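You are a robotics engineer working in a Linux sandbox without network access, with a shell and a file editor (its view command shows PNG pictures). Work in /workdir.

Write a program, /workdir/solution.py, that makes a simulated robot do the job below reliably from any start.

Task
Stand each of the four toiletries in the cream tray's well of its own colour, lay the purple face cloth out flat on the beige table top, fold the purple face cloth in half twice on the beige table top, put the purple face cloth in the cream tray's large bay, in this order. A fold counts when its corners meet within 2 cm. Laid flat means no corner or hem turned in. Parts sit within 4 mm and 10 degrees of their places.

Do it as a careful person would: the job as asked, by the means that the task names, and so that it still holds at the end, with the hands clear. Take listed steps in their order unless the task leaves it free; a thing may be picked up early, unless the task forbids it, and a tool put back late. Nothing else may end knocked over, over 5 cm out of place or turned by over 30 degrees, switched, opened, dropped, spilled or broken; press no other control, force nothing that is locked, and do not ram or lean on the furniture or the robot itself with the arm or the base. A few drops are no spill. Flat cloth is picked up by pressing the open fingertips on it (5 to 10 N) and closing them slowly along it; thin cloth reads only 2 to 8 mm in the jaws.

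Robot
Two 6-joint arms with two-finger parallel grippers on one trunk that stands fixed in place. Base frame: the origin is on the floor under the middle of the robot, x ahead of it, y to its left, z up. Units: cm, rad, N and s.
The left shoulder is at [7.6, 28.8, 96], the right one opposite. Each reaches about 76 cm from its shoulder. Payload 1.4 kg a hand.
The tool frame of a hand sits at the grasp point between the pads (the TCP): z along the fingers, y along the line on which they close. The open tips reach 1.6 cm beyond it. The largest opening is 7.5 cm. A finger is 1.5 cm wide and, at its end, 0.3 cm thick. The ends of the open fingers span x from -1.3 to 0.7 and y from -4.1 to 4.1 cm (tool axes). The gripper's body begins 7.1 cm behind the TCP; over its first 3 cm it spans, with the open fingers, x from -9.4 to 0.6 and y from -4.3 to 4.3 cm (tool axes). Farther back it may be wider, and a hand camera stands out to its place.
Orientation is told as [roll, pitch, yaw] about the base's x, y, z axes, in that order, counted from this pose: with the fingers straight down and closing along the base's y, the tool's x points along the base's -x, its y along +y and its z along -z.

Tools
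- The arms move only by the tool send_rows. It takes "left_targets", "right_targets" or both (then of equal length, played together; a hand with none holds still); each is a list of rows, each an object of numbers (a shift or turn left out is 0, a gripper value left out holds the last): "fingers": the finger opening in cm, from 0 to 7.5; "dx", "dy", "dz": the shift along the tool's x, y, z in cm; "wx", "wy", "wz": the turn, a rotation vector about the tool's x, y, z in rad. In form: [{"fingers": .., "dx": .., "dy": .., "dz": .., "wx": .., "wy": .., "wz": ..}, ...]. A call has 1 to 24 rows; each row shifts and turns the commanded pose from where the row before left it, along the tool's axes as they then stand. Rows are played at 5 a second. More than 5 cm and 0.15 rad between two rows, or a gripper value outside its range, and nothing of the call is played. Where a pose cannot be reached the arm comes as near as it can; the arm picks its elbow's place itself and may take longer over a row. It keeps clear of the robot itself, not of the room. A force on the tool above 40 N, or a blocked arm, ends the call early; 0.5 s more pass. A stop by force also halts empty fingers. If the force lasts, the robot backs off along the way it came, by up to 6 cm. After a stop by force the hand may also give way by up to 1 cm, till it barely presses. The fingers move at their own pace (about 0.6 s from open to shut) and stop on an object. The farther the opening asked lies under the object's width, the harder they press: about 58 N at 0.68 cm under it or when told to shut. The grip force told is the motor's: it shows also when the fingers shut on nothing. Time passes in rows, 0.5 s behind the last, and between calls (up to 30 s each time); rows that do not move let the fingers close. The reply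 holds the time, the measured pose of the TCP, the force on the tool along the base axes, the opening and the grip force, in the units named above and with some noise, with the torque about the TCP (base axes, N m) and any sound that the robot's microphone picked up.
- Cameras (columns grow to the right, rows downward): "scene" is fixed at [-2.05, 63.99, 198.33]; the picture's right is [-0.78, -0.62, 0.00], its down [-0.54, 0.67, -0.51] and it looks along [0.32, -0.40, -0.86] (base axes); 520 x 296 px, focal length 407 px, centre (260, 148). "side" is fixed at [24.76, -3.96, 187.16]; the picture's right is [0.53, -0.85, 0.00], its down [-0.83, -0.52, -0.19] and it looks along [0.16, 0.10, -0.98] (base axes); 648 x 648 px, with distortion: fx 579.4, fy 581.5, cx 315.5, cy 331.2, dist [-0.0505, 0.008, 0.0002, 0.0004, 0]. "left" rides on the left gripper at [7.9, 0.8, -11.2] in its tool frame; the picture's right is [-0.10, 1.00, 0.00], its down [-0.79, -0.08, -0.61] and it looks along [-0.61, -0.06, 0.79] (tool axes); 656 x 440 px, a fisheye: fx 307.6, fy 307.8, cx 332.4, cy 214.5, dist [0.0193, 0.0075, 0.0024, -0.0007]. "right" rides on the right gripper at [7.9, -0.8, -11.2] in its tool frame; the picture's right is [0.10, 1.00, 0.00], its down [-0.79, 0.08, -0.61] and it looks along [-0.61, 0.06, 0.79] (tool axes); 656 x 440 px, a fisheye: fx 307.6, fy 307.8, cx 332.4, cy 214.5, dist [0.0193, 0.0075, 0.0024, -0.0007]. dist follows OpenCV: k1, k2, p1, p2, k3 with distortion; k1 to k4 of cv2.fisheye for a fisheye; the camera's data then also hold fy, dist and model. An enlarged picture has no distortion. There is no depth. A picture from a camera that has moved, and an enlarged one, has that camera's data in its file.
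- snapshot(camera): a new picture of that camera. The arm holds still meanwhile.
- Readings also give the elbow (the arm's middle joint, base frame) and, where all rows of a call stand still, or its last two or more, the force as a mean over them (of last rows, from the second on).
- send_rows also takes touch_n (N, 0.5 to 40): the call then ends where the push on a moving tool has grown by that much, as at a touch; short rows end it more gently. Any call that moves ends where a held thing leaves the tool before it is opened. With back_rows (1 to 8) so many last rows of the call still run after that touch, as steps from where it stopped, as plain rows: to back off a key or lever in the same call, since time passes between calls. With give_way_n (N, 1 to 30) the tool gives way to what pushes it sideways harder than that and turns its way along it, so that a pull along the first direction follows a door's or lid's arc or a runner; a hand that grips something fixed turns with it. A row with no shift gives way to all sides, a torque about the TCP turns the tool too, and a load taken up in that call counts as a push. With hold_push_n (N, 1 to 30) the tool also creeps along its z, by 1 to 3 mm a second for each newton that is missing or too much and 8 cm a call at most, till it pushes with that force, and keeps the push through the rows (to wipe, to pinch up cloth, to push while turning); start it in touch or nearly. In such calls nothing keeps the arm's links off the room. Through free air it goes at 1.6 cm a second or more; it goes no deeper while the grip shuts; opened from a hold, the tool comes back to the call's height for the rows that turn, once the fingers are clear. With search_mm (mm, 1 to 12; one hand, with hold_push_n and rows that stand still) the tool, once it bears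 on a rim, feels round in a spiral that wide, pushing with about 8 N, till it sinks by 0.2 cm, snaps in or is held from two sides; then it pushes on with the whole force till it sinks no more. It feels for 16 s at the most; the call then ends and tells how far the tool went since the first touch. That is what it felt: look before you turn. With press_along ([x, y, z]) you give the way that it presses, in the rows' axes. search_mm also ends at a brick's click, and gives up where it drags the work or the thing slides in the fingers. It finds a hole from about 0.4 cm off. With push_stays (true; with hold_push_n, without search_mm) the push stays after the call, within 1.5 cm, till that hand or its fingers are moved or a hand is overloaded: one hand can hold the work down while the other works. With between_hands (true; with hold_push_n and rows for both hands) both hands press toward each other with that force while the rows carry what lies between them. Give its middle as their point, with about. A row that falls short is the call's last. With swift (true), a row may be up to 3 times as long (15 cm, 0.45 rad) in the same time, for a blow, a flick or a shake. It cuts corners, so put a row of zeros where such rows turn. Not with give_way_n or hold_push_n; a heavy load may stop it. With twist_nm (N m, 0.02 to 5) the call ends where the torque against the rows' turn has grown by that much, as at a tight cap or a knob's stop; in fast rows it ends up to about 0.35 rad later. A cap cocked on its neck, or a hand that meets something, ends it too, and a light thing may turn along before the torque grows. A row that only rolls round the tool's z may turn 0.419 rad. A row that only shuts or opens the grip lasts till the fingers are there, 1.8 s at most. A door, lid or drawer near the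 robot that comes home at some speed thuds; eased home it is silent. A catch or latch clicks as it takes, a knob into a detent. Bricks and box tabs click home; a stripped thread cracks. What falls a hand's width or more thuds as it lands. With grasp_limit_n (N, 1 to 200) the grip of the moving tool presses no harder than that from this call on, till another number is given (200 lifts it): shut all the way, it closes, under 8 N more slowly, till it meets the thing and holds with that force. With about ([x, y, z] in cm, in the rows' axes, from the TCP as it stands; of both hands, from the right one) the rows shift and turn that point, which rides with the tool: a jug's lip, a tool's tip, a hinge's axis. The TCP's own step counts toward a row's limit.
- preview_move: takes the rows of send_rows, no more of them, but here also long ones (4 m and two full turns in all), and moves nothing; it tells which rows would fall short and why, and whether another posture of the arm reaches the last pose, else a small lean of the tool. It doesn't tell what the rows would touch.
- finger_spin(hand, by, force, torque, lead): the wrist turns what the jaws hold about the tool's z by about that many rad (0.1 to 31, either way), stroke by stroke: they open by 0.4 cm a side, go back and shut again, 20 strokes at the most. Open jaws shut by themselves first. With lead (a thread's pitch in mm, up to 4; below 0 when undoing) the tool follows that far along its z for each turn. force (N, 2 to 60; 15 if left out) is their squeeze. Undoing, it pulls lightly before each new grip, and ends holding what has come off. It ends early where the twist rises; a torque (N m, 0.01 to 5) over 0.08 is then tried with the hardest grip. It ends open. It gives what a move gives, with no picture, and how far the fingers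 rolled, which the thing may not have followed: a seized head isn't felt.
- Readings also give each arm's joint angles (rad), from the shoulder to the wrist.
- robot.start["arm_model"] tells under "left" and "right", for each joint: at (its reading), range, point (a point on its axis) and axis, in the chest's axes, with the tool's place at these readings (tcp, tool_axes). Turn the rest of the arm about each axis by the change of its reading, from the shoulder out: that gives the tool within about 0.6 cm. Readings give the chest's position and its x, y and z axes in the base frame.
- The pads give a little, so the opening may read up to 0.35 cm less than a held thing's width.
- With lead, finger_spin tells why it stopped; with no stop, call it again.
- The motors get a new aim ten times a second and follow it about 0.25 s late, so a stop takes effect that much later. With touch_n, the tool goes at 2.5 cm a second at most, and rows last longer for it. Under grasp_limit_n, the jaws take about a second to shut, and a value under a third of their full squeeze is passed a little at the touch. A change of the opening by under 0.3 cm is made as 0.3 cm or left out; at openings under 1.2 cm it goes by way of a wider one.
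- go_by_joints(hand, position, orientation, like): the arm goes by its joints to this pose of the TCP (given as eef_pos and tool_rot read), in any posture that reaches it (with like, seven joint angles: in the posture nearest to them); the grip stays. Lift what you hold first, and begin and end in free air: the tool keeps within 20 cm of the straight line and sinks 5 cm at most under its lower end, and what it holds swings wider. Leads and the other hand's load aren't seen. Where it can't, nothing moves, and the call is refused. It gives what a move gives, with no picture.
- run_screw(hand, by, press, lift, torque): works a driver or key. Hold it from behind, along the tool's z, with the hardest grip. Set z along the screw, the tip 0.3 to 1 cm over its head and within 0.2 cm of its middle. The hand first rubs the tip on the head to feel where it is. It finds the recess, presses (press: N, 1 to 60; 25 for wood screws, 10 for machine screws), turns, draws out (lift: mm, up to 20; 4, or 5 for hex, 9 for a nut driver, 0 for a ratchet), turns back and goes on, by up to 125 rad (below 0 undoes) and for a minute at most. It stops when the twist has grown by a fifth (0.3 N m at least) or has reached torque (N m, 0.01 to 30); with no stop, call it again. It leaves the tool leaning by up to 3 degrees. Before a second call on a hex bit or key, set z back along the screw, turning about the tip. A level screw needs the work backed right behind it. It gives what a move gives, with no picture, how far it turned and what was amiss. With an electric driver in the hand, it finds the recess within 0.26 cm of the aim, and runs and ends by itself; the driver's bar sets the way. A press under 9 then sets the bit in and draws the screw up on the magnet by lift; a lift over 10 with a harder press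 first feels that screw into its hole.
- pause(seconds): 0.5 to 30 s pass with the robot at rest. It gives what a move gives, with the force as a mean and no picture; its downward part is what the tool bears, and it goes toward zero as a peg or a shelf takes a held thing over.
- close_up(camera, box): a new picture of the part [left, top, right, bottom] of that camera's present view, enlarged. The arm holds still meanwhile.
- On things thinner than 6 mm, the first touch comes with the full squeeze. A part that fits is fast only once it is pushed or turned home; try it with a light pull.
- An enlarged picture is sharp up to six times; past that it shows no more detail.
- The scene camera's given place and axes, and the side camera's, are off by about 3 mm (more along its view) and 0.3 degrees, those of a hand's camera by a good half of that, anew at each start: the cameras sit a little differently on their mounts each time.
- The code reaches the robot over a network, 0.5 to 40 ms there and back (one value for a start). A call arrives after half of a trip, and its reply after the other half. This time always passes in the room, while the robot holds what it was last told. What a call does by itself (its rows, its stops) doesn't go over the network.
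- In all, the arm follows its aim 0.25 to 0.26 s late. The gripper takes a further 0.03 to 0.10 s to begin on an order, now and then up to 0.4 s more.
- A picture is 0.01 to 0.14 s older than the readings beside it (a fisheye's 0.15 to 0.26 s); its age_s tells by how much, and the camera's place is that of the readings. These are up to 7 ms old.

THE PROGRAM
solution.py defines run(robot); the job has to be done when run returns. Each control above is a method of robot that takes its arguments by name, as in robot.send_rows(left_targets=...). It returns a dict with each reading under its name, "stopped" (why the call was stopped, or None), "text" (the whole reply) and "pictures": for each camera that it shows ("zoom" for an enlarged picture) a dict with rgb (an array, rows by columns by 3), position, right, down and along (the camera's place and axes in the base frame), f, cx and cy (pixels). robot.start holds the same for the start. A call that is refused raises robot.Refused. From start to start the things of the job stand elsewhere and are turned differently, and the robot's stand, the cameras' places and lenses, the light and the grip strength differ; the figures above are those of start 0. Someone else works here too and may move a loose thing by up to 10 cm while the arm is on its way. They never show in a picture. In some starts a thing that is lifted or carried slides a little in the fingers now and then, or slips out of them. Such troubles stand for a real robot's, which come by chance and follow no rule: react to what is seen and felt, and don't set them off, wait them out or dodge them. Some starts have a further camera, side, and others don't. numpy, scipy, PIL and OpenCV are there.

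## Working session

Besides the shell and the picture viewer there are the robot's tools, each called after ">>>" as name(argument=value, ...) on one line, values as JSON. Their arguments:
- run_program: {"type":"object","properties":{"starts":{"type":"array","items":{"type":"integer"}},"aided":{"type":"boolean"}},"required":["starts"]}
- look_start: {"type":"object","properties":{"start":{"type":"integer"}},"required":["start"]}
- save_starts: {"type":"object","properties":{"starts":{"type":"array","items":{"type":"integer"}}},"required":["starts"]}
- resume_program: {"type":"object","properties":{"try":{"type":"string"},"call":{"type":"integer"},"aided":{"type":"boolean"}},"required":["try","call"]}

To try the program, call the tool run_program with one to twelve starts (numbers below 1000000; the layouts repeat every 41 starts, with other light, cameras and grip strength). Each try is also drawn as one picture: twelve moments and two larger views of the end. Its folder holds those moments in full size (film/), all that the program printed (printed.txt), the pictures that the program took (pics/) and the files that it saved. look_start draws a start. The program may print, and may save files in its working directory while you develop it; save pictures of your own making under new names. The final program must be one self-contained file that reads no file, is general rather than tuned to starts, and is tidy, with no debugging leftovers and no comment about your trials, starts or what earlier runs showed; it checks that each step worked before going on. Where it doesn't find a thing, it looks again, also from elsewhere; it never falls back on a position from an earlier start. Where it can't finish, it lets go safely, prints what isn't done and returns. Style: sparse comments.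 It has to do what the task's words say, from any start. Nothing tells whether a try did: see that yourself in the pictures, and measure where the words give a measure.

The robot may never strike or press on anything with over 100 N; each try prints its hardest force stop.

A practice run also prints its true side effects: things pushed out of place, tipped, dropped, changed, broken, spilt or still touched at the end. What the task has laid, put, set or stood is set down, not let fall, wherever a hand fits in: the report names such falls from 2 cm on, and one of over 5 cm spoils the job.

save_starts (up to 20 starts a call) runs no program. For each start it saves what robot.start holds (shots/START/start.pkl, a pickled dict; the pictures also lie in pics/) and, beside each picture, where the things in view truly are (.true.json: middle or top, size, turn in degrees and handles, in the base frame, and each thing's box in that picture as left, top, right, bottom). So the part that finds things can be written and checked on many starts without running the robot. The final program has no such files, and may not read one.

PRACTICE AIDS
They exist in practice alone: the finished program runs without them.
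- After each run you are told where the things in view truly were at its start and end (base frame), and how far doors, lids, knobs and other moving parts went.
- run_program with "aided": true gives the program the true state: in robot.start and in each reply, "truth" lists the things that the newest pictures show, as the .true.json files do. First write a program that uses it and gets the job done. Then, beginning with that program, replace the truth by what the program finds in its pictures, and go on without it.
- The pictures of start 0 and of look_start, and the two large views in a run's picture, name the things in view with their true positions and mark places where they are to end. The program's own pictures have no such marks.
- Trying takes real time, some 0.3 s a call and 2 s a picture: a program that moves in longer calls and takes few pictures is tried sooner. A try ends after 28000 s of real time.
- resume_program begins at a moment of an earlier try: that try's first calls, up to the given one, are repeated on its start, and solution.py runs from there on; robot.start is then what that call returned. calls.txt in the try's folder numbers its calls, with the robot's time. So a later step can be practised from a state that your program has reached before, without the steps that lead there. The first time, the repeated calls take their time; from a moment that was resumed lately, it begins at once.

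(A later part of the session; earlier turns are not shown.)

```bash
cd /workdir; for s in 92 93; do awk '/ F2 /{f=1} f' runs/044_start$s/log.txt | grep -v " look\|OUTLINE" | cut -c1-250 | head -34; done; ls runs/044_start93/*.png | tail -8
```

```text
405.6 F2 228 0 L1 [33.8, -13.5, 74.4] L2..4 [[-0.5, 0.8, 74.9], [-0.1, 1.1, 75.5], [1.5, -0.4, 76.5]] spread 2.3
411.0   send 229 [('l', 18, [16.86, 45.76, 98.82], 7.5, [1.0, 1.0, 1.0])] 
413.2   send 230 [('r', 8, [31.41, -16.69, 82.77], 7.5, [1.0, 0.0, 1.0])] 
413.2  peek 39 [ 33.61 -14.27] [-7.4 -8.7 19.1]
417.6   send 233 [('r', 16, [16.47, -46.06, 98.95], 7.5, [2.0, -2.0, 1.0])] 
423.1   send 234 [('l', 24, [34.01, -7.32, 83.06], 7.5, [-1.0, 6.0, 1.0])] 
424.1   send 235 [('l', 2, [33.97, -7.35, 83.08], 7.5, [-1.0, 2.0, 0.0])] 
425.4   send 237 [('l', 2, [33.97, -7.57, 80.87], 6.0, [0.0, 0.0, -0.0])] 
427.1   send 238 [('l', 6, [33.61, -7.21, 76.82], 5.97, [-1.0, -6.0, 7.0])] 
428.0   send 239 [('l', 2, [33.87, -7.12, 76.61], 3.0, [1.0, -3.0, -0.0])] stopped in row 2 (left hand): the force on the tool passed its limit at 40 N (the readings are from after the 
429.4   send 240 [('l', 4, [36.33, -7.45, 76.32], 0.72, [-2.0, -0.0, 8.0])] 
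429.4  SCOOP left 0.72 shift -0.07 facing -88 lean 0 [-2. -0.  8.] [[36.7, -12.9, 77.3], [35.2, -12.8, 75.4], [34.9, -13.7, 76.3], [35.3, -14.2, 77.0]]
434.8   send 241 [('l', 24, [51.1, 16.54, 101.27], 0.72, [4.0, -3.0, 2.0])] 
437.9   send 242 [('l', 13, [47.75, 39.16, 100.37], 0.72, [4.0, -0.0, 1.0])] 
442.4   send 244 [('l', 18, [41.78, 38.41, 78.13], 0.69, [0.0, 0.0, 2.0])] 
442.4  laid [('l', [1.4, 0.1, 76.8])] [[42.3, 33.0, 79.4], [40.1, 34.0, 77.8], [41.2, 31.6, 78.1], [42.0, 31.3, 78.5]]
443.6   send 245 [('l', 3, [40.31, 38.23, 77.71], 3.0, [2.0, 1.0, -2.0])] 
445.1   send 246 [('l', 5, [33.54, 37.15, 77.68], 3.0, [2.0, -0.0, 2.0])] 
446.3   send 247 [('l', 3, [33.31, 37.0, 84.4], 3.0, [0.0, -1.0, -1.0])] 
451.8   send 248 [('l', 23, [31.68, 53.71, 101.37], 7.5, [-0.0, -1.0, -0.0]), ('r', 23, [27.62, 11.62, 101.24], 7.5, [-2.0, -5.0, -3.0])] 
454.4   send 251 [('l', 5, [38.87, 57.38, 100.83], 7.5, [-2.0, -2.0, -2.0]), ('r', 5, [34.91, 6.61, 100.72], 7.5, [1.0, 2.0, 0.0])] 
454.4 shape 253 [11.75 13.84 14.33 14.89] [1.22 0.4  2.04 1.28] 0.21
454.4 STOWED [1.   0.03] [0.8, 1.2, 1.4, 2.1, 2.8, 3.4] [[38.1, 32.5, 78.6], [37.0, 34.3, 76.4], [37.4, 31.5, 76.9], [38.1, 31.1, 77.4]]
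432.3 F2 242 0 L1 [33.1, -11.6, 74.4] L2..4 [[-1.0, 0.1, 75.1], [0.0, 0.9, 75.9], [1.7, -1.1, 76.5]] spread 3.0
436.0   send 243 [('r', 11, [16.4, -46.12, 99.02], 7.5, [0.0, 2.0, -2.0])] 
438.9   send 244 [('l', 11, [30.21, -14.24, 82.82], 7.48, [0.0, 0.0, -0.0])] 
438.9  peek 41 [ 32.48 -11.93] [-8.3 -7.1 18.7]
444.9   send 247 [('l', 24, [32.4, -5.05, 82.13], 7.48, [1.0, -0.0, -0.0])] 
446.1   send 249 [('l', 2, [32.61, -5.25, 81.25], 5.98, [-0.0, 0.0, 3.0])] 
448.1   send 250 [('l', 7, [32.4, -4.91, 76.94], 5.98, [-2.0, -2.0, 10.0])] 
448.9   send 251 [('l', 2, [32.32, -4.91, 76.89], 4.91, [0.0, 0.0, 1.0])] stopped in row 2 (left hand): the force on the tool passed its limit at 40 N (the readings are from after the 
450.2   send 252 [('l', 4, [35.61, -5.15, 76.37], 0.89, [-2.0, 0.0, 8.0])] 
450.2  SCOOP left 0.89 shift -0.06 facing -88 lean 0 [-2.  0.  8.] [[33.9, -11.0, 74.4], [33.3, -10.0, 75.4], [34.0, -11.9, 76.4], [35.4, -9.9, 77.3]]
455.7   send 253 [('l', 24, [47.58, 22.89, 100.3], 0.82, [-10.0, 6.0, -5.0])] 
458.7   send 254 [('l', 12, [41.24, 43.37, 100.22], 0.82, [5.0, 0.0, 1.0])] 
463.2   send 256 [('l', 18, [44.05, 37.59, 77.87], 0.83, [-2.0, 1.0, 2.0])] 
463.2  laid [('l', [-0.2, 0.5, 76.5])] [[42.8, 33.8, 74.8], [46.2, 34.9, 76.4], [50.0, 35.7, 77.3], [48.8, 37.9, 78.9]]
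464.4   send 257 [('l', 3, [43.91, 36.54, 77.8], 3.04, [-4.0, 1.0, 2.0])] 
465.7   send 258 [('l', 4, [45.24, 30.81, 77.85], 3.04, [1.0, -1.0, 0.0])] 
466.9   send 259 [('l', 3, [45.15, 30.95, 84.36], 3.04, [-6.0, 1.0, -1.0])] 
472.4   send 260 [('l', 23, [32.89, 53.85, 101.06], 7.46, [1.0, 1.0, 0.0]), ('r', 23, [28.93, 11.78, 101.1], 7.5, [1.0, 3.0, 1.0])] 
472.4 shape 262 [13.17 15.57 16.39 17.73] [3.31 0.9  0.05 0.26] 0.27
472.4 STOWED [1.   0.03] [1.8, 3.1, 3.6, 3.8, 6.5, 7.4] [[42.8, 33.8, 74.9], [46.4, 34.2, 75.1], [50.2, 34.6, 76.0], [49.0, 35.9, 78.1]]
runs/044_start93/c33_o.png
runs/044_start93/c34_n.png
runs/044_start93/c35_n.png
runs/044_start93/c36_o.png
runs/044_start93/c37_o.png
runs/044_start93/c40_o.png
runs/044_start93/c42_o.png
runs/044_start93/film.png
```

```bash
cd /workdir; cat src/g_toiletries.py
```

```text
def grip_length(colour):
    return max(TOILETRIES[colour][1] - 3.0, 3.7)


def upright(axis):
    return axis[2] > 0.8


def holds(colour, standing):
    """The ways to hold a toiletry: the fingers' angles to its axis, and its foot in tool axes."""
    if standing:
        leans, grip, deep = rad(np.arange(0, 56, 5)), grip_length(colour), 0.0
    else:
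        leans, grip, deep = rad(np.r_[-140:-34:5, 35:141:5]), grip_length(colour) - 0.6, max(2.3 - TOILETRIES[colour][0], 0)
    return leans, np.c_[grip * np.sin(leans), 0 * leans, grip * np.cos(leans) + deep]


class Toiletries:
    """Finds the four toiletries and stands them in their wells."""

    def __init__(self, bot):
        self.bot, self.world = bot, bot.world
        self.cloth = np.zeros((0, 2))
        self.lost_at, self.failures = {}, collections.Counter()

    def missing(self):
        held = {arm.held[0] for arm in self.bot.arms if arm.held}
        return set(TOILETRIES) - set(self.world.toiletries()) - held

    def note(self, view, lying=False):
        world = self.world
        for colour in sorted(self.missing() | {c for c, (_, axis) in world.loose.items() if upright(axis)}):
            found = find_toiletry(view, colour, world)
            if found is None and lying and colour not in world.loose:
                found = find_toiletry(view, colour, world, lying=True)
            if found is not None:
                world.loose[colour] = found
        v, u = np.nonzero(grown(view.colour('purple'), -4)[::4, ::4])
        xy = view.on_plane(np.c_[u, v] * 4.0, TABLE_Z + 1)
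        self.cloth = np.r_[self.cloth, xy[(world.on_table(xy) > 0) & (norm(xy - view.origin[:2]) < 45)][::5]]

    def survey(self):
        bot, world, left, right = self.bot, self.world, self.bot.left, self.bot.right
        bot.move(right, right.pose[0] + [-5, 0, 1])
        bot.play({left: [(np.array([26, 26, 98.0]), tool(0.0)), (np.array([21, 45, 98.0]), tool(0.0))],
                  right: [(np.array([19, -33, 98.0]), tool(0.0)), (np.array([20, -22, 98.0]), tool(0.4))]}, rest=2)
        views = [bot.look(arm) for arm in bot.arms]
        for turned, ahead in ((0.0, 13), (-0.8, 14), (0.8, 16)):
            targets = {arm: world.pose(name)[:2] if name in world.known else before_it
                       for arm, name, before_it in ((left, 'kit', [42, 45]), (right, 'red', [34, -12]))}
            views += bot.watch(targets, turned, ahead)
        world.leaflet = find_leaflet(views + bot.room_views[:1], world.pose('table'))
        for view in views:
            self.note(view)

    def hunt(self):
        """Looks over the table from place after place till everything is found."""
        for turned in (0.0, 0.7, -0.7):
            views = self.bot.scan([self.lost_at[c] for c in sorted(self.missing()) if c in self.lost_at], turned)
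            while self.missing() or 'kit' not in self.world.known:
                view = next(views, None)
                if view is None:
                    break
                self.note(view, lying=True)
        if self.missing() or 'kit' not in self.world.known:
            raise Hopeless('not found: ' + (', '.join(f'the {c} toiletry' for c in sorted(self.missing())) or 'the cream tray'))

    def stances(self, arm, colour, goal, leans, feet, spare, stretch=0.0):
        """For each way of holding the toiletry, the cost and the best pose of the hand when the toiletry is at `goal`."""
        foot, axis = goal
        if upright(axis):
            frame, spins = turn(arm.heading(foot) * UP), rad(np.arange(-135, 136, 15))
        else:
            frame, spins = turn(bearing(axis) * UP) @ turn([0, math.acos(axis[2]), 0]), np.array([0, np.pi])
        R = frame @ tool(*np.meshgrid(spins, leans))
        p, opening = foot - apply(R, feet[:, None]), min(2 * TOILETRIES[colour][0] + spare, 7.5)
        gap = arm.room(p, R, opening, [colour], 0.95 - stretch)
        for up, elbow in ((3, 0.88), (7, 0.72)):
            if (gap > 0.15).any():
                gap[gap > 0.15] = np.minimum(gap[gap > 0.15], arm.room(p[gap > 0.15] + up * UP, R[gap > 0.15], opening, [colour], elbow - stretch))
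        slant = np.arccos(np.clip(-R[..., 2, 2], -1, 1))
        cost = 1.5 / (np.clip(gap, 0.15, 2.0) + 0.3) + 0.3 * np.abs(wrap(facing(R) - arm.heading(foot)))
        cost = np.where((gap > 0.15) & (slant < 1.0), cost + 0.7 * np.abs(slant - 0.2) + 6 * np.maximum(slant - 0.55, 0), np.inf)
        best = np.arange(len(leans)), cost.argmin(1)
        return cost[best], p[best], R[best]

    def plans(self, colour, at, goals):
        """(cost, goal, the hand's pose at the pick, arm) for carrying the toiletry from `at` to these goals."""
        leans, feet = holds(colour, upright(at[1]))
        plans = []
        for arm in [arm for arm in self.bot.arms if norm(at[0][:2] - arm.kin.base) < 72]:
            cost, p, R = self.stances(arm, colour, at, leans, feet, 2.4)
            k = np.nonzero(np.isfinite(cost))[0]
            for goal in [goal for goal in goals if len(k) and norm(goal[0][:2] - arm.kin.base) < 72]:
                total = cost[k] + self.stances(arm, colour, goal, leans[k], feet[k], 1.2)[0]
                plans.append((total.min() + 0.7 * self.failures[colour, arm.name], goal, (p[k[total.argmin()]], R[k[total.argmin()]]), arm))
        return [plan for plan in plans if np.isfinite(plan[0])]

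    def bare_places(self, colour, near=(34, 6)):
        """Places between the arms with nothing about them, the best first."""
        world = self.world
        xy = np.stack(np.mgrid[29:53:3.0, -18:32:3.0], -1).reshape(-1, 2)
        room = np.minimum(world.clearance(lifted(xy, 75.0), [colour]), world.on_table(xy))
        room = np.minimum(room, box_distance(within(world.pose('kit'), xy), KIT_HALF))
        if len(self.cloth):
            room = np.minimum(room, norm(xy[:, None] - self.cloth).min(1))
        cost, places = np.where(room > 4, norm(xy - near) / 10 - np.minimum(room, 10), np.inf), []
        while len(places) < 4 and np.isfinite(cost.min()):
            places.append(xy[cost.argmin()])
            cost[norm(xy - places[-1]) < 5] = np.inf
        return places

    def options(self, colour):
        """Plans into the well, else to a place from which it can be reached, else to lay the toiletry more handily."""
        at, seat = self.world.loose[colour], (self.world.seat(colour), UP)
        r, h, _ = TOILETRIES[colour]
        found = self.plans(colour, at, [seat]) if upright(at[1]) else []
        if any(plan[0] < 3.5 for plan in found):
            return found
        spots = [xy for xy in self.bare_places(colour) if not upright(at[1]) or norm(xy - at[0][:2]) > 7]
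        for cost, goal, *rest in self.plans(colour, at, [(lifted(xy, TABLE_Z), UP) for xy in spots]):
            onward = min((plan[0] for plan in self.plans(colour, goal, [seat])), default=20)
            found.append((cost + onward + 0.4, goal, *rest))
        if not found and not upright(at[1]):
            goals = [(lifted(xy - a * h / 2, TABLE_Z + r), lifted(a, 0)) for xy in spots[:2] for a in circle(12)]
            found = [(cost + 8 + 3 * goal[1][:2] @ unit(goal[0][:2] - arm.kin.base), goal, grasp, arm)
                     for cost, goal, grasp, arm in self.plans(colour, at, goals)]
        return found

    def choose(self):
        """The next toiletry and its plan; the short ones go first, so that the tall ones are not in their way."""
        options = []
        for rank, colour in enumerate(TOILETRIES):
            if colour in self.world.loose and not any(option[0] < 3.0 + 0.3 * rank for option in options):
                options += [(cost + 0.3 * rank, colour, *rest) for cost, *rest in self.options(colour)]
        if not options:
            self.world.loose.clear()
            raise Trouble('no toiletry can be reached')
        return min(options, key=lambda option: option[0])[1:]

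    def lose(self, colour, xy):
        self.world.loose.pop(colour, None)
        self.world.filled.discard(colour)
        self.lost_at[colour] = xy[:2]

    def pick(self, arm, colour, grasp):
        bot, world = self.bot, self.world
        (r, h, _), (foot, axis), (p, R) = TOILETRIES[colour], world.loose[colour], grasp
        wide = min(2 * r + 2.4, 7.5)
        bot.go({arm: (lifted(p, foot[2] + (h + 3.5 if upright(axis) else r + 4.5)), R)}, fingers=wide, rest=2)
        seen = find_toiletry(bot.look(arm), colour, world, foot, 14, not upright(axis))
        if seen is None:
            self.lose(colour, foot)
            raise Trouble(f'the {colour} one is not where it was')
        world.loose[colour] = seen
        if norm((seen[0] - foot)[:2]) > 1.5 or seen[1] @ axis < 0.97:
            raise Trouble(f'the {colour} one has moved')
        swing = turn(np.cross(axis, seen[1]) * UP)
        p, R = seen[0] + swing @ (p - foot), swing @ R
        if not bot.play({arm: [(lifted(p, arm.pose[0][2] - 0.7), R), (p, R)]}, step=2.0, rest=1):
            raise Trouble(f'met something at the {colour} one')
        if norm(arm.pose[0] - p) > 0.2:
            bot.settle(arm, p, R, 0.2)
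        bot.grip([arm], 2 * r * CAP_SHARE - 0.9, rest=3)
        if abs(arm.opening - 2 * r + 0.1) > 0.45:
            bot.grip([arm], 7.5 if arm.opening > 2 * r else wide, rest=2)
            self.lose(colour, foot)
            raise Trouble(f'the fingers did not close on the {colour} one')
        arm.hold(colour, seen[0] + ((arm.pose[0] - seen[0] - seen[1] * grip_length(colour)) @ R[:, 1]) * R[:, 1], seen[1])
        del world.loose[colour]

    def measure(self, arm, view):
        """Finds how the toiletry sits in the fingers; it may have slid or swung in them."""
        colour, foot, axis = arm.load()
        if not arm.holds():
            raise Trouble(f'the {colour} one has left the fingers')
        p, R = arm.pose
        fits = []
        for slid, swung in itertools.product((0, 0.7, 1.4, 2.1, -0.7), (0, -0.12, 0.12)):
            swing = turn(swung * R[:, 1])
            fit = fit_toiletry(view, colour, p + swing @ (foot - p) - slid * UP, swing @ axis, [0.3, 0.3, 0.3], 0.05, (FLANK, BASE, SHOULDER))
            fits.append((fit[2].sum() - 0.15 * norm(fit[0] - foot), *fit))
            if fits[0][3][[BASE, SHOULDER]].min() > 0.7 and fits[0][3][FLANK] > 0.3:
                break
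        score, foot, axis, shares = max(fits, key=lambda f: f[0])
        trace('load', self.bot, arm, view, foot, axis, shares)
        if score > 1.0:
            arm.hold(colour, foot, axis)

    def stance(self, arm, goal):
        """The best axes for the hand that brings its load to `goal`, or None."""
        colour, foot, axis = arm.held
        for stretch in (0.0, 0.2):
            cost, _, R = self.stances(arm, colour, goal, np.array([math.atan2(-axis[0], -axis[2])]), foot[None], 1.2, stretch)
            if np.isfinite(cost[0]):
                return R[0]
        return None

    @staticmethod
    def bringing(arm, foot, axis, R):
        """The tool pose nearest to the axes R at which the load has this foot and axis."""
        now = R @ arm.held[2]
        R = turn(unit(np.cross(now, axis)) * math.acos(min(now @ axis, 1.0))) @ R
        return foot - R @ arm.held[1], R

    def gate(self, arm, colour, R):
        """A pose near the well from which the camera sees its ring clear of the toiletry's foot."""
        r, seat = TOILETRIES[colour][0], self.world.seat(colour)
        sight = unit(R @ (arm.held[1] - CAMERA))
        across_sight = unit(np.cross(np.cross(sight, UP), sight))
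        for up in (4.5, 6.5, 9, 12):
            shift = max(0.8 - (2 * r + 0.5) * sight[2] - (up - 1.75) * norm(sight[:2]), 0)
            pose = self.bringing(arm, seat + up * UP + shift * across_sight, UP, R)
            if arm.room(*pose, arm.opening, elbow=0.72, flying=True) > 0.7:
                return pose
        return self.bringing(arm, seat + 5.5 * UP, UP, R)

    def lower(self, arm, foot, axis, R):
        """Sets the load down; tells whether it got all the way."""
        self.bot.move(arm, *self.bringing(arm, foot + 0.5 * UP, axis, R), step=1.0, press=True)
        self.bot.move(arm, *self.bringing(arm, foot - 0.5 * UP, axis, R), step=0.5, rest=1, press=True)
        return arm.load()[1][2] < foot[2] + 0.7

    def feel_for_well(self, arm, seat):
        down = arm.read_R.T @ -UP
        self.bot.send({arm: [{}] * 3}, hold_push_n=7, search_mm=6, press_along=down.tolist())
        arm.aim = None
        return arm.load()[1][2] < seat[2] + 0.7

    def let_go(self, arm):
        colour, foot, axis = arm.load()
        r, h, _ = TOILETRIES[colour]
        self.bot.move(arm, arm.pose[0] - 0.1 * UP)
        self.bot.grip([arm], 2 * r + 1.2, rest=2)
        arm.held = None
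        self.bot.rise({arm: foot[2] + (h + 3.5 if upright(axis) else r + 4.5)}, step=2.5, rest=2)
        return self.bot.look(arm)

    def line_up(self, arm, colour, R):
        """Brings the load just over its ring; False if it has left the fingers or the tray has moved."""
        bot, world = self.bot, self.world
        bot.go({arm: self.bringing(arm, world.seat(colour) + 3.6 * UP, UP, R)}, rest=0)
        for _ in range(3):
            goal = lifted(world.seat(colour), RING_Z + 0.7)
            bot.settle(arm, *self.bringing(arm, goal, UP, R), 0.07)
            bot.look(arm)
            if not arm.holds() or norm((world.seat(colour) - goal)[:2]) > 1.2:
                return False
            if norm((arm.load()[1] - world.seat(colour))[:2]) < 0.1:
                break
        return True

    def insert(self, arm):
        bot, world, colour = self.bot, self.world, arm.held[0]
        for attempt in range(5):
            seat = world.seat(colour)
            R = self.stance(arm, (seat, UP))
            if R is None:
                break
            bot.make_way(arm, seat)
            bot.go({arm: self.gate(arm, colour, R)}, rest=2)
            view = bot.look(arm)
            self.measure(arm, view)
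            if 'kit' not in view.confirms and attempt % 2 == 0:
                bot.watch({arm: world.pose('kit')[:2]})
                continue
            if norm(world.seat(colour) - seat) > 2 or not (self.line_up(arm, colour, R) or attempt == 4):
                continue
            if self.lower(arm, world.seat(colour), UP, R) or self.feel_for_well(arm, world.seat(colour)):
                world.filled.add(colour)
                if not is_seated(self.let_go(arm), colour, world):
                    self.check_wells([colour])
                return
            bot.rise({arm: arm.pose[0][2] + 2})
        raise Trouble(f'the {colour} one does not go into its well')

    def set_down(self, arm, goal):
        (foot, axis), colour = goal, arm.held[0]
        R = self.stance(arm, goal)
        if R is None:
            raise Trouble(f'the {colour} one cannot be set down there')
        self.bot.make_way(arm, foot)
        self.bot.go({arm: self.bringing(arm, foot + 3 * UP, axis, R)}, rest=2)
        self.measure(arm, self.bot.look(arm))
        self.lower(arm, foot, axis, R)
        self.world.loose[colour] = goal
        seen = find_toiletry(self.let_go(arm), colour, self.world, foot, 5, not upright(axis))
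        self.world.loose[colour] = seen or goal

    def put_aside(self, arm):
        """Sets the load down on a bare place, upright if the hold allows it."""
        colour, _, axis = arm.load()
        r, h, _ = TOILETRIES[colour]
        spots = self.bare_places(colour)
        goals = [(lifted(xy, TABLE_Z), UP) for xy in spots]
        goals += [(lifted(xy - a * h / 2, TABLE_Z + r), lifted(a, 0)) for xy in spots for a in circle(12)]
        goal = next((goal for goal in goals if self.stance(arm, goal) is not None), None)
        if goal is None:
            raise Trouble(f'no place to set the {colour} one down')
        self.set_down(arm, goal)

    def check_wells(self, colours):
        """Looks at the wells from up to three sides, and takes a toiletry that none shows seated for lost."""
        for turned in (0.0, 0.9, -0.9):
            if colours:
                view, = self.bot.watch({self.bot.left: np.mean([self.world.seat(c)[:2] for c in colours], 0)}, turned, 15)
                colours = [c for c in colours if not is_seated(view, c, self.world)]
        for colour in colours:
            self.lose(colour, self.world.seat(colour))
        return not colours

    def step(self):
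        """Does the next thing; True once all four stand in their wells."""
        for arm in self.bot.arms:
            if arm.held and not arm.holds():
                self.lose(arm.held[0], arm.pose[0])
                arm.held = None
            elif arm.held:
                self.put_aside(arm)
        if len(self.world.filled) == len(TOILETRIES):
            return self.check_wells(sorted(TOILETRIES))
        self.hunt()
        colour, goal, grasp, arm = self.choose()
        trace('carry', self.bot, colour, arm.name, goal[0], goal[1], np.degrees(np.arccos(-grasp[1][2, 2])))
        to_well = norm(goal[0] - self.world.seat(colour)) < 1
        self.failures[colour, arm.name] += 1
        self.bot.make_way(arm, grasp[0], goal[0])
        self.pick(arm, colour, grasp)
        if to_well:
            self.insert(arm)
        else:
            self.set_down(arm, goal)
        self.failures[colour, arm.name] -= 1
        return False
```

```bash
cd /workdir; cat src/d_find.py | sed -n 1,125p; for d in runs/042_*; do echo $d $(cat $d/printed.txt | tr '\n' ' ' | cut -c1-100); grep "TROUBLE\|carry\|BOTTLES" $d/log.txt | awk '/BOTTLES/{print; exit} {print}' | cut -c1-130 | awk '{k=$0; sub(/^ *[0-9.]+ [A-Za-z]+ [0-9]+/,"",k); if(k!=p) print; p=k}' | head -28; done
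```

```text
CAP_SHARE = 0.85
CAP_HEIGHT = 1.45
FLANK, BASE, SHOULDER, CAP = range(4)
PARTS = np.repeat([FLANK, BASE, SHOULDER, CAP], [24, 14, 14, 24])


def outline(colour, foot, axis, eye):
    """The edges of a toiletry as seen from `eye`, in the order of PARTS: points, tangents and outward directions."""
    r, h, _ = TOILETRIES[colour]
    height, body = (eye - foot) @ axis, h - CAP_HEIGHT
    front = eye - foot - axis * height
    graze = math.acos(min(r / norm(front), 0.9))
    front, side = unit(front), np.cross(axis, unit(front))

    def ring(angles):
        return np.cos(angles)[:, None] * front + np.sin(angles)[:, None] * side

    flanks, arc = ring(np.repeat([-graze, graze], 12)), ring(np.linspace(-0.85, 0.85, 14) * graze)
    base = arc if height > 0 else ring(np.pi + np.linspace(-0.85, 0.85, 14) * (np.pi - graze))
    cap = ring(np.linspace(0, 2 * np.pi, 24, endpoint=False))
    points = foot + np.r_[flanks * r + np.tile(np.linspace(0.3, body - 0.3, 12), 2)[:, None] * axis, base * r + 0.08 * axis,
                          arc * r * (CAP_SHARE if height > body else 1) + body * axis, cap * r * CAP_SHARE + h * axis]
    tangents = np.r_[np.tile(axis, (24, 1)), np.cross(axis, np.r_[base, arc, cap])]
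    outward = np.r_[flanks, base - axis, axis - np.sign(height - body) * arc, cap]
    return points, tangents, outward


def purity(view, colour):
    return strength(view, 'purple' if colour == 'pink' else colour) * 180 / (view.value + 20)


def fit_toiletry(view, colour, foot, axis, doubt, tilt=1e-4, parts=(FLANK, BASE, SHOULDER, CAP), reaches=(10, 5, 2.5)):
    """Refines a toiletry's foot and axis on its edges. Also gives the share of each part's edges that were found."""
    images, top = (purity(view, colour), view.rgb[..., 2].copy()), PARTS == CAP
    information = np.diag(1 / np.square([*doubt, tilt, tilt]))
    x, basis, start = np.zeros(5), across(axis), (foot, axis)
    for reach in reaches:
        points, _, outward = outline(colour, foot, axis, view.origin)
        uv, ok = np.zeros((len(points), 2)), np.zeros(len(points), bool)
        for image, part in zip(images, (~top, top)):
            uv[part], ok[part] = view.edges(image, points[part], outward[part], reach, 4)
        clear = (view.at(view.gripper, points) < 0.1) & np.isin(PARTS, parts)
        ok &= clear & (sample(view.gripper, uv) < 0.1)
        d, pixels = view.rays(uv), view.focal[0] / view.zoom(points)
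        for _ in range(4):
            points, tangents, _ = outline(colour, foot, axis, view.origin)
            normal = unit(np.cross(points - view.origin, tangents))
            r = (normal * d).sum(1) * pixels
            push = -normal * (pixels / norm(points - view.origin))[:, None]
            J = np.c_[push, (push @ basis.T) * ((points - foot) @ axis)[:, None]]
            weight = ok / (1 + (4 * r / reach) ** 2)
            x = x - np.linalg.solve(J.T @ (J * weight[:, None]) + information, J.T @ (r * weight) + information @ x)
            foot, axis = start[0] + x[:3], unit(start[1] + x[3:] @ basis)
    view.dbg = uv, ok, r * np.sign((normal * outward).sum(1))
    return foot, axis, np.bincount(PARTS, ok & (np.abs(r) < 1.3)) / np.maximum(np.bincount(PARTS, clear), 9)


def likeness(view, colour, paint, feet, axes):
    """How well the colours of the view suit a toiletry at each of these poses."""
    r, h, _ = TOILETRIES[colour]
    top, white = h - CAP_HEIGHT, (view.saturation < 0.3) & (view.value > 60) & (view.coolness > -0.05)
    feet, axes = feet[:, None], axes[:, None]
    front = unit(np.cross(axes, np.cross(view.origin - feet, axes)))

    def seen(image, ahead, aside, up):
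        ahead, aside, up = (np.array(a, float)[:, None] for a in np.broadcast_arrays(ahead, aside, up))
        return np.nan_to_num(view.at(image, feet + front * ahead + np.cross(axes, front) * aside + axes * up)).mean(1)

    a = np.tile([-1.0, -0.5, 0, 0.5, 1.0], 3)
    body = seen(paint, r * np.cos(a), r * np.sin(a), np.repeat([0.4, top - 1.0, top - 0.3], 5))
    spill = seen(paint, [0, 0, 0, 0, r + 0.3, 0.8 * r, 0], np.array([-1, 1, -1, 1, 0, 0, 0]) * (r + 0.7), [1, 1, top, top, -0.6, h - 0.4, h])
    cap = seen(white, *(circle(8) * 0.55 * r).T, h)
    return np.where(body > 0.2, body + 0.4 * cap - spill, 0)


def find_toiletry(view, colour, world, near=None, radius=45.0, lying=False):
    """Foot and axis of an upright (or else a lying) toiletry in this view, or None."""
    r, h, _ = TOILETRIES[colour]
    paint = blur(view.colour(colour), 1.0)
    if 'kit' in world.known and colour not in world.filled:
        ring = world.seat(colour)[:2] + circle(12) * (r + 1.2)
        paint[view.covered(np.r_[lifted(ring, FLOOR_Z), lifted(ring, RING_Z)])] = 0
    centre = view.origin[:2] if near is None else near[:2]
    grid = (centre + np.stack(np.mgrid[-radius:radius:0.4, -radius:radius:0.4], -1)).reshape(-1, 2)
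    grid = grid[(world.on_table(grid) > 0.5) & (norm(grid - view.origin[:2]) < 45)]
    grid = grid[world.from_leaflet(grid) > 0]
    if not len(grid):
        return None
    shoulder = h - CAP_HEIGHT - 0.5
    probes = lifted(grid, TABLE_Z + r) if lying else lifted(grid + r * unit(view.origin[:2] - grid), FLOOR_Z + shoulder)
    keep = np.nan_to_num(view.at(grown(paint > 0.3, 3 if lying else 8), probes)) > 0
    if not keep.any():
        return None
    if lying:
        probes, axes = probes[keep][::keep.sum() // 800 + 1], lifted(circle(36), 0)
        feet, axes = (probes[:, None] - shoulder * axes).reshape(-1, 3), np.tile(axes, (len(probes), 1))
    else:
        feet = lifted(grid[keep][::keep.sum() // 20000 + 1], FLOOR_Z)
        axes = np.tile(UP, (len(feet), 1))
    score, fits = likeness(view, colour, paint, feet, axes), []
    for _ in range(8 if lying else 3):
        k = score.argmax()
        if score[k] < 0.55:
            break
        start = lifted(feet[k], world.ground(feet[k]) + r * lying)
        foot, axis, shares = fit_toiletry(view, colour, start, axes[k], (1.0, 1.0, 0.2), 0.08 if lying else 0.005)
        view.dbg2 = score[k], *shares
        if shares[:CAP].sum() > 0.9 and shares.sum() > 1.5:
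            fits.append((shares.sum() + shares[FLANK] + score[k], foot, axis))
        score[(norm(feet - feet[k]) < 2) & (axes @ axes[k] > 0.9)] = 0
    if not fits:
        return None
    _, foot, axis = max(fits, key=lambda f: f[0])
    return (foot, axis) if lying else (foot + (axis - UP) * (h - 3), UP)


def is_seated(view, colour, world):
    """Whether the toiletry is seen standing on the floor of its well."""
    seat = world.seat(colour)
    fits = [fit_toiletry(view, colour, seat + up * UP, UP, (0.3, 0.3, 0.3), 0.01, (FLANK, SHOULDER, CAP)) for up in (0, RING_Z - FLOOR_Z)]
    foot, _, shares = max(fits, key=lambda f: f[2].sum() + f[2][SHOULDER])
    trace('seated', None, colour, foot - seat, shares)
    return shares.sum() > 0.9 and norm((foot - seat)[:2]) < 1.0 and foot[2] < seat[2] + 0.9
runs/042_start45 filled 3 209.2 148 381
 14.9 carry 13 pink left [31.84 40.52 74.4 ] [0. 0. 1.] 15.0
 59.4 carry 43 green left [30.44 48.05 74.4 ] [0. 0. 1.] 35.0
 96.2 carry 67 orange left [33.16 32.88 74.4 ] [0. 0. 1.] 30.0
129.2 carry 93 blue right [35.  6. 74.] [0. 0. 1.] 10.0
150.6 TROUBLE 102 a hand falls short: None 
166.8 carry 113 blue left [34.51 25.35 74.4 ] [0. 0. 1.] 10.0
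178.8 TROUBLE 117 the blue one is not where it was 
180.8 TROUBLE 119 no toiletry can be reached 
runs/042_start51 cloth False tray True filled 4 688.5 407 1788
 15.4 carry 13 green right [33.23 22.9  74.4 ] [0. 0. 1.] 35.0
 67.2 carry 40 orange right [35.  6. 74.] [0. 0. 1.] 10.0
 91.1 carry 52 orange left [48.43 25.53 74.4 ] [0. 0. 1.] 10.0
160.2 carry 96 pink right [35.  6. 74.] [0. 0. 1.] 10.0
185.7 carry 109 pink left [40.81 24.26 74.4 ] [0. 0. 1.] 10.0
195.8 TROUBLE 112 the pink one has moved 
195.8 carry 112 pink left [40.8  24.25 74.4 ] [0. 0. 1.] 10.0
215.4 carry 130 blue right [35.  6. 74.] [0. 0. 1.] 10.0
242.4 carry 146 blue left [56.01 26.62 74.4 ] [0. 0. 1.] 15.0
281.3 BOTTLES 174 {'blue': ([-0.1, -0.0], 74.4), 'orange': ([-0.2, 0.1], 74.4), 'pink': ([0.1, 0.2], 74.4), 'green': ([0.1, 0.1], 
runs/042_start52 filled 4 491.9 269 883
 14.9 carry 13 pink left [58.62 36.79 74.4 ] [0. 0. 1.] 35.0
 68.5 carry 46 green right [35.  6. 74.] [0. 0. 1.] 10.0
 95.7 carry 61 green left [59.38 29.31 74.4 ] [0. 0. 1.] 20.0
134.8 carry 90 orange right [35.  6. 74.] [0. 0. 1.] 10.0
159.6 carry 103 orange left [57.79 44.71 74.4 ] [0. 0. 1.] 25.0
197.7 carry 131 blue right [35.  6. 74.] [0. 0. 1.] 10.0
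202.2 TROUBLE 133 the blue one is not where it was 
205.8 carry 137 blue left [35.  6. 74.] [0. 0. 1.] 40.98
218.9 TROUBLE 141 the blue one has moved 
218.9 carry 141 blue right [35.  6. 74.] [0. 0. 1.] 45.47
234.9 TROUBLE 146 the blue one is not where it was 
245.1 carry 150 blue left [39.72  3.27 76.1 ] [-0.87  0.5   0.  ] 7.8
265.7 carry 162 blue right [37.73 10.72 76.1 ] [-0.5  -0.87  0.  ] 13.02
298.1 carry 179 blue left [35.  6. 74.] [0. 0. 1.] 40.0
312.5 TROUBLE 183 the blue one has moved 
312.5 carry 183 blue left [35. 12. 74.] [0. 0. 1.] 34.21
318.0 TROUBLE 185 the blue one is not where it was 
328.8 carry 188 blue left [56.95 52.32 74.4 ] [0. 0. 1.] 30.0
338.6 TROUBLE 191 the blue one is not where it was 
340.9 carry 193 blue left [35.  6. 74.] [0. 0. 1.] 34.26
345.5 TROUBLE 195 the blue one is not where it was 
355.8 carry 198 blue right [37.73  4.72 76.1 ] [-0.5  -0.87  0.  ] 9.16
360.0 TROUBLE 200 the blue one has moved 
360.0 carry 200 blue right [35.  0. 74.] [0. 0. 1.] 32.4
364.2 TROUBLE 202 the blue one is not where it was 
373.5 carry 205 blue left [35. 12. 74.] [0. 0. 1.] 35.27
379.6 TROUBLE 207 the blue one is not where it was 
390.7 carry 211 blue left [57.01 52.38 74.4 ] [0. 0. 1.] 30.0
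runs/042_start53 cloth False tray True filled 4 599.5 336 1650
 15.5 carry 13 pink left [48.74 49.76 74.4 ] [0. 0. 1.] 10.0
 61.9 carry 41 green left [49.75 42.02 74.4 ] [0. 0. 1.] 20.0
 98.8 carry 65 orange left [47.27 57.26 74.4 ] [0. 0. 1.] 15.0
133.4 carry 88 blue left [46.13 64.76 74.4 ] [0. 0. 1.] 30.0
179.6 BOTTLES 122 {'blue': ([-0.1, -0.2], 74.4), 'orange': ([-0.1, -0.2], 74.4), 'pink': ([0.0, 0.1], 74.4), 'green': ([-0.1, 0.0]
runs/042_start57 cloth True tray True filled 4 422.8 267 1037
 15.1 carry 13 pink left [39.67 45.26 74.4 ] [0. 0. 1.] 10.0
 53.6 carry 37 green left [31.69 45.14 74.4 ] [0. 0. 1.] 15.0
 87.4 carry 60 orange left [47.06 45.54 74.4 ] [0. 0. 1.] 15.0
119.8 carry 84 blue left [54.7  45.67 74.4 ] [0. 0. 1.] 25.0
201.3 BOTTLES 139 {'blue': ([0.1, 0.1], 74.4), 'orange': ([0.2, 0.0], 74.4), 'pink': ([0.2, 0.2], 74.4), 'green': ([0.2, 0.0], 74.
runs/042_start69 cloth False tray True filled 4 578.8 378 1593
 16.4 carry 13 green right [37.34 16.78 74.4 ] [0. 0. 1.] 30.0
 59.5 carry 43 orange right [35.  0. 74.] [0. 0. 1.] 10.0
 81.4 carry 56 orange left [52.47 19.62 74.4 ] [0. 0. 1.] 10.0
111.3 carry 76 pink right [35.  0. 74.] [0. 0. 1.] 10.0
139.6 carry 94 pink left [44.9  18.24 74.4 ] [0. 0. 1.] 10.0
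170.1 carry 116 blue right [35.  0. 74.] [0. 0. 1.] 10.0
194.5 carry 130 blue left [60.03 20.95 74.4 ] [0. 0. 1.] 25.0
230.8 BOTTLES 158 {'blue': ([-0.0, -0.1], 74.4), 'orange': ([0.1, -0.1], 74.4), 'pink': ([-0.0, 0.0], 74.4), 'green': ([0.1, -0.1]
```

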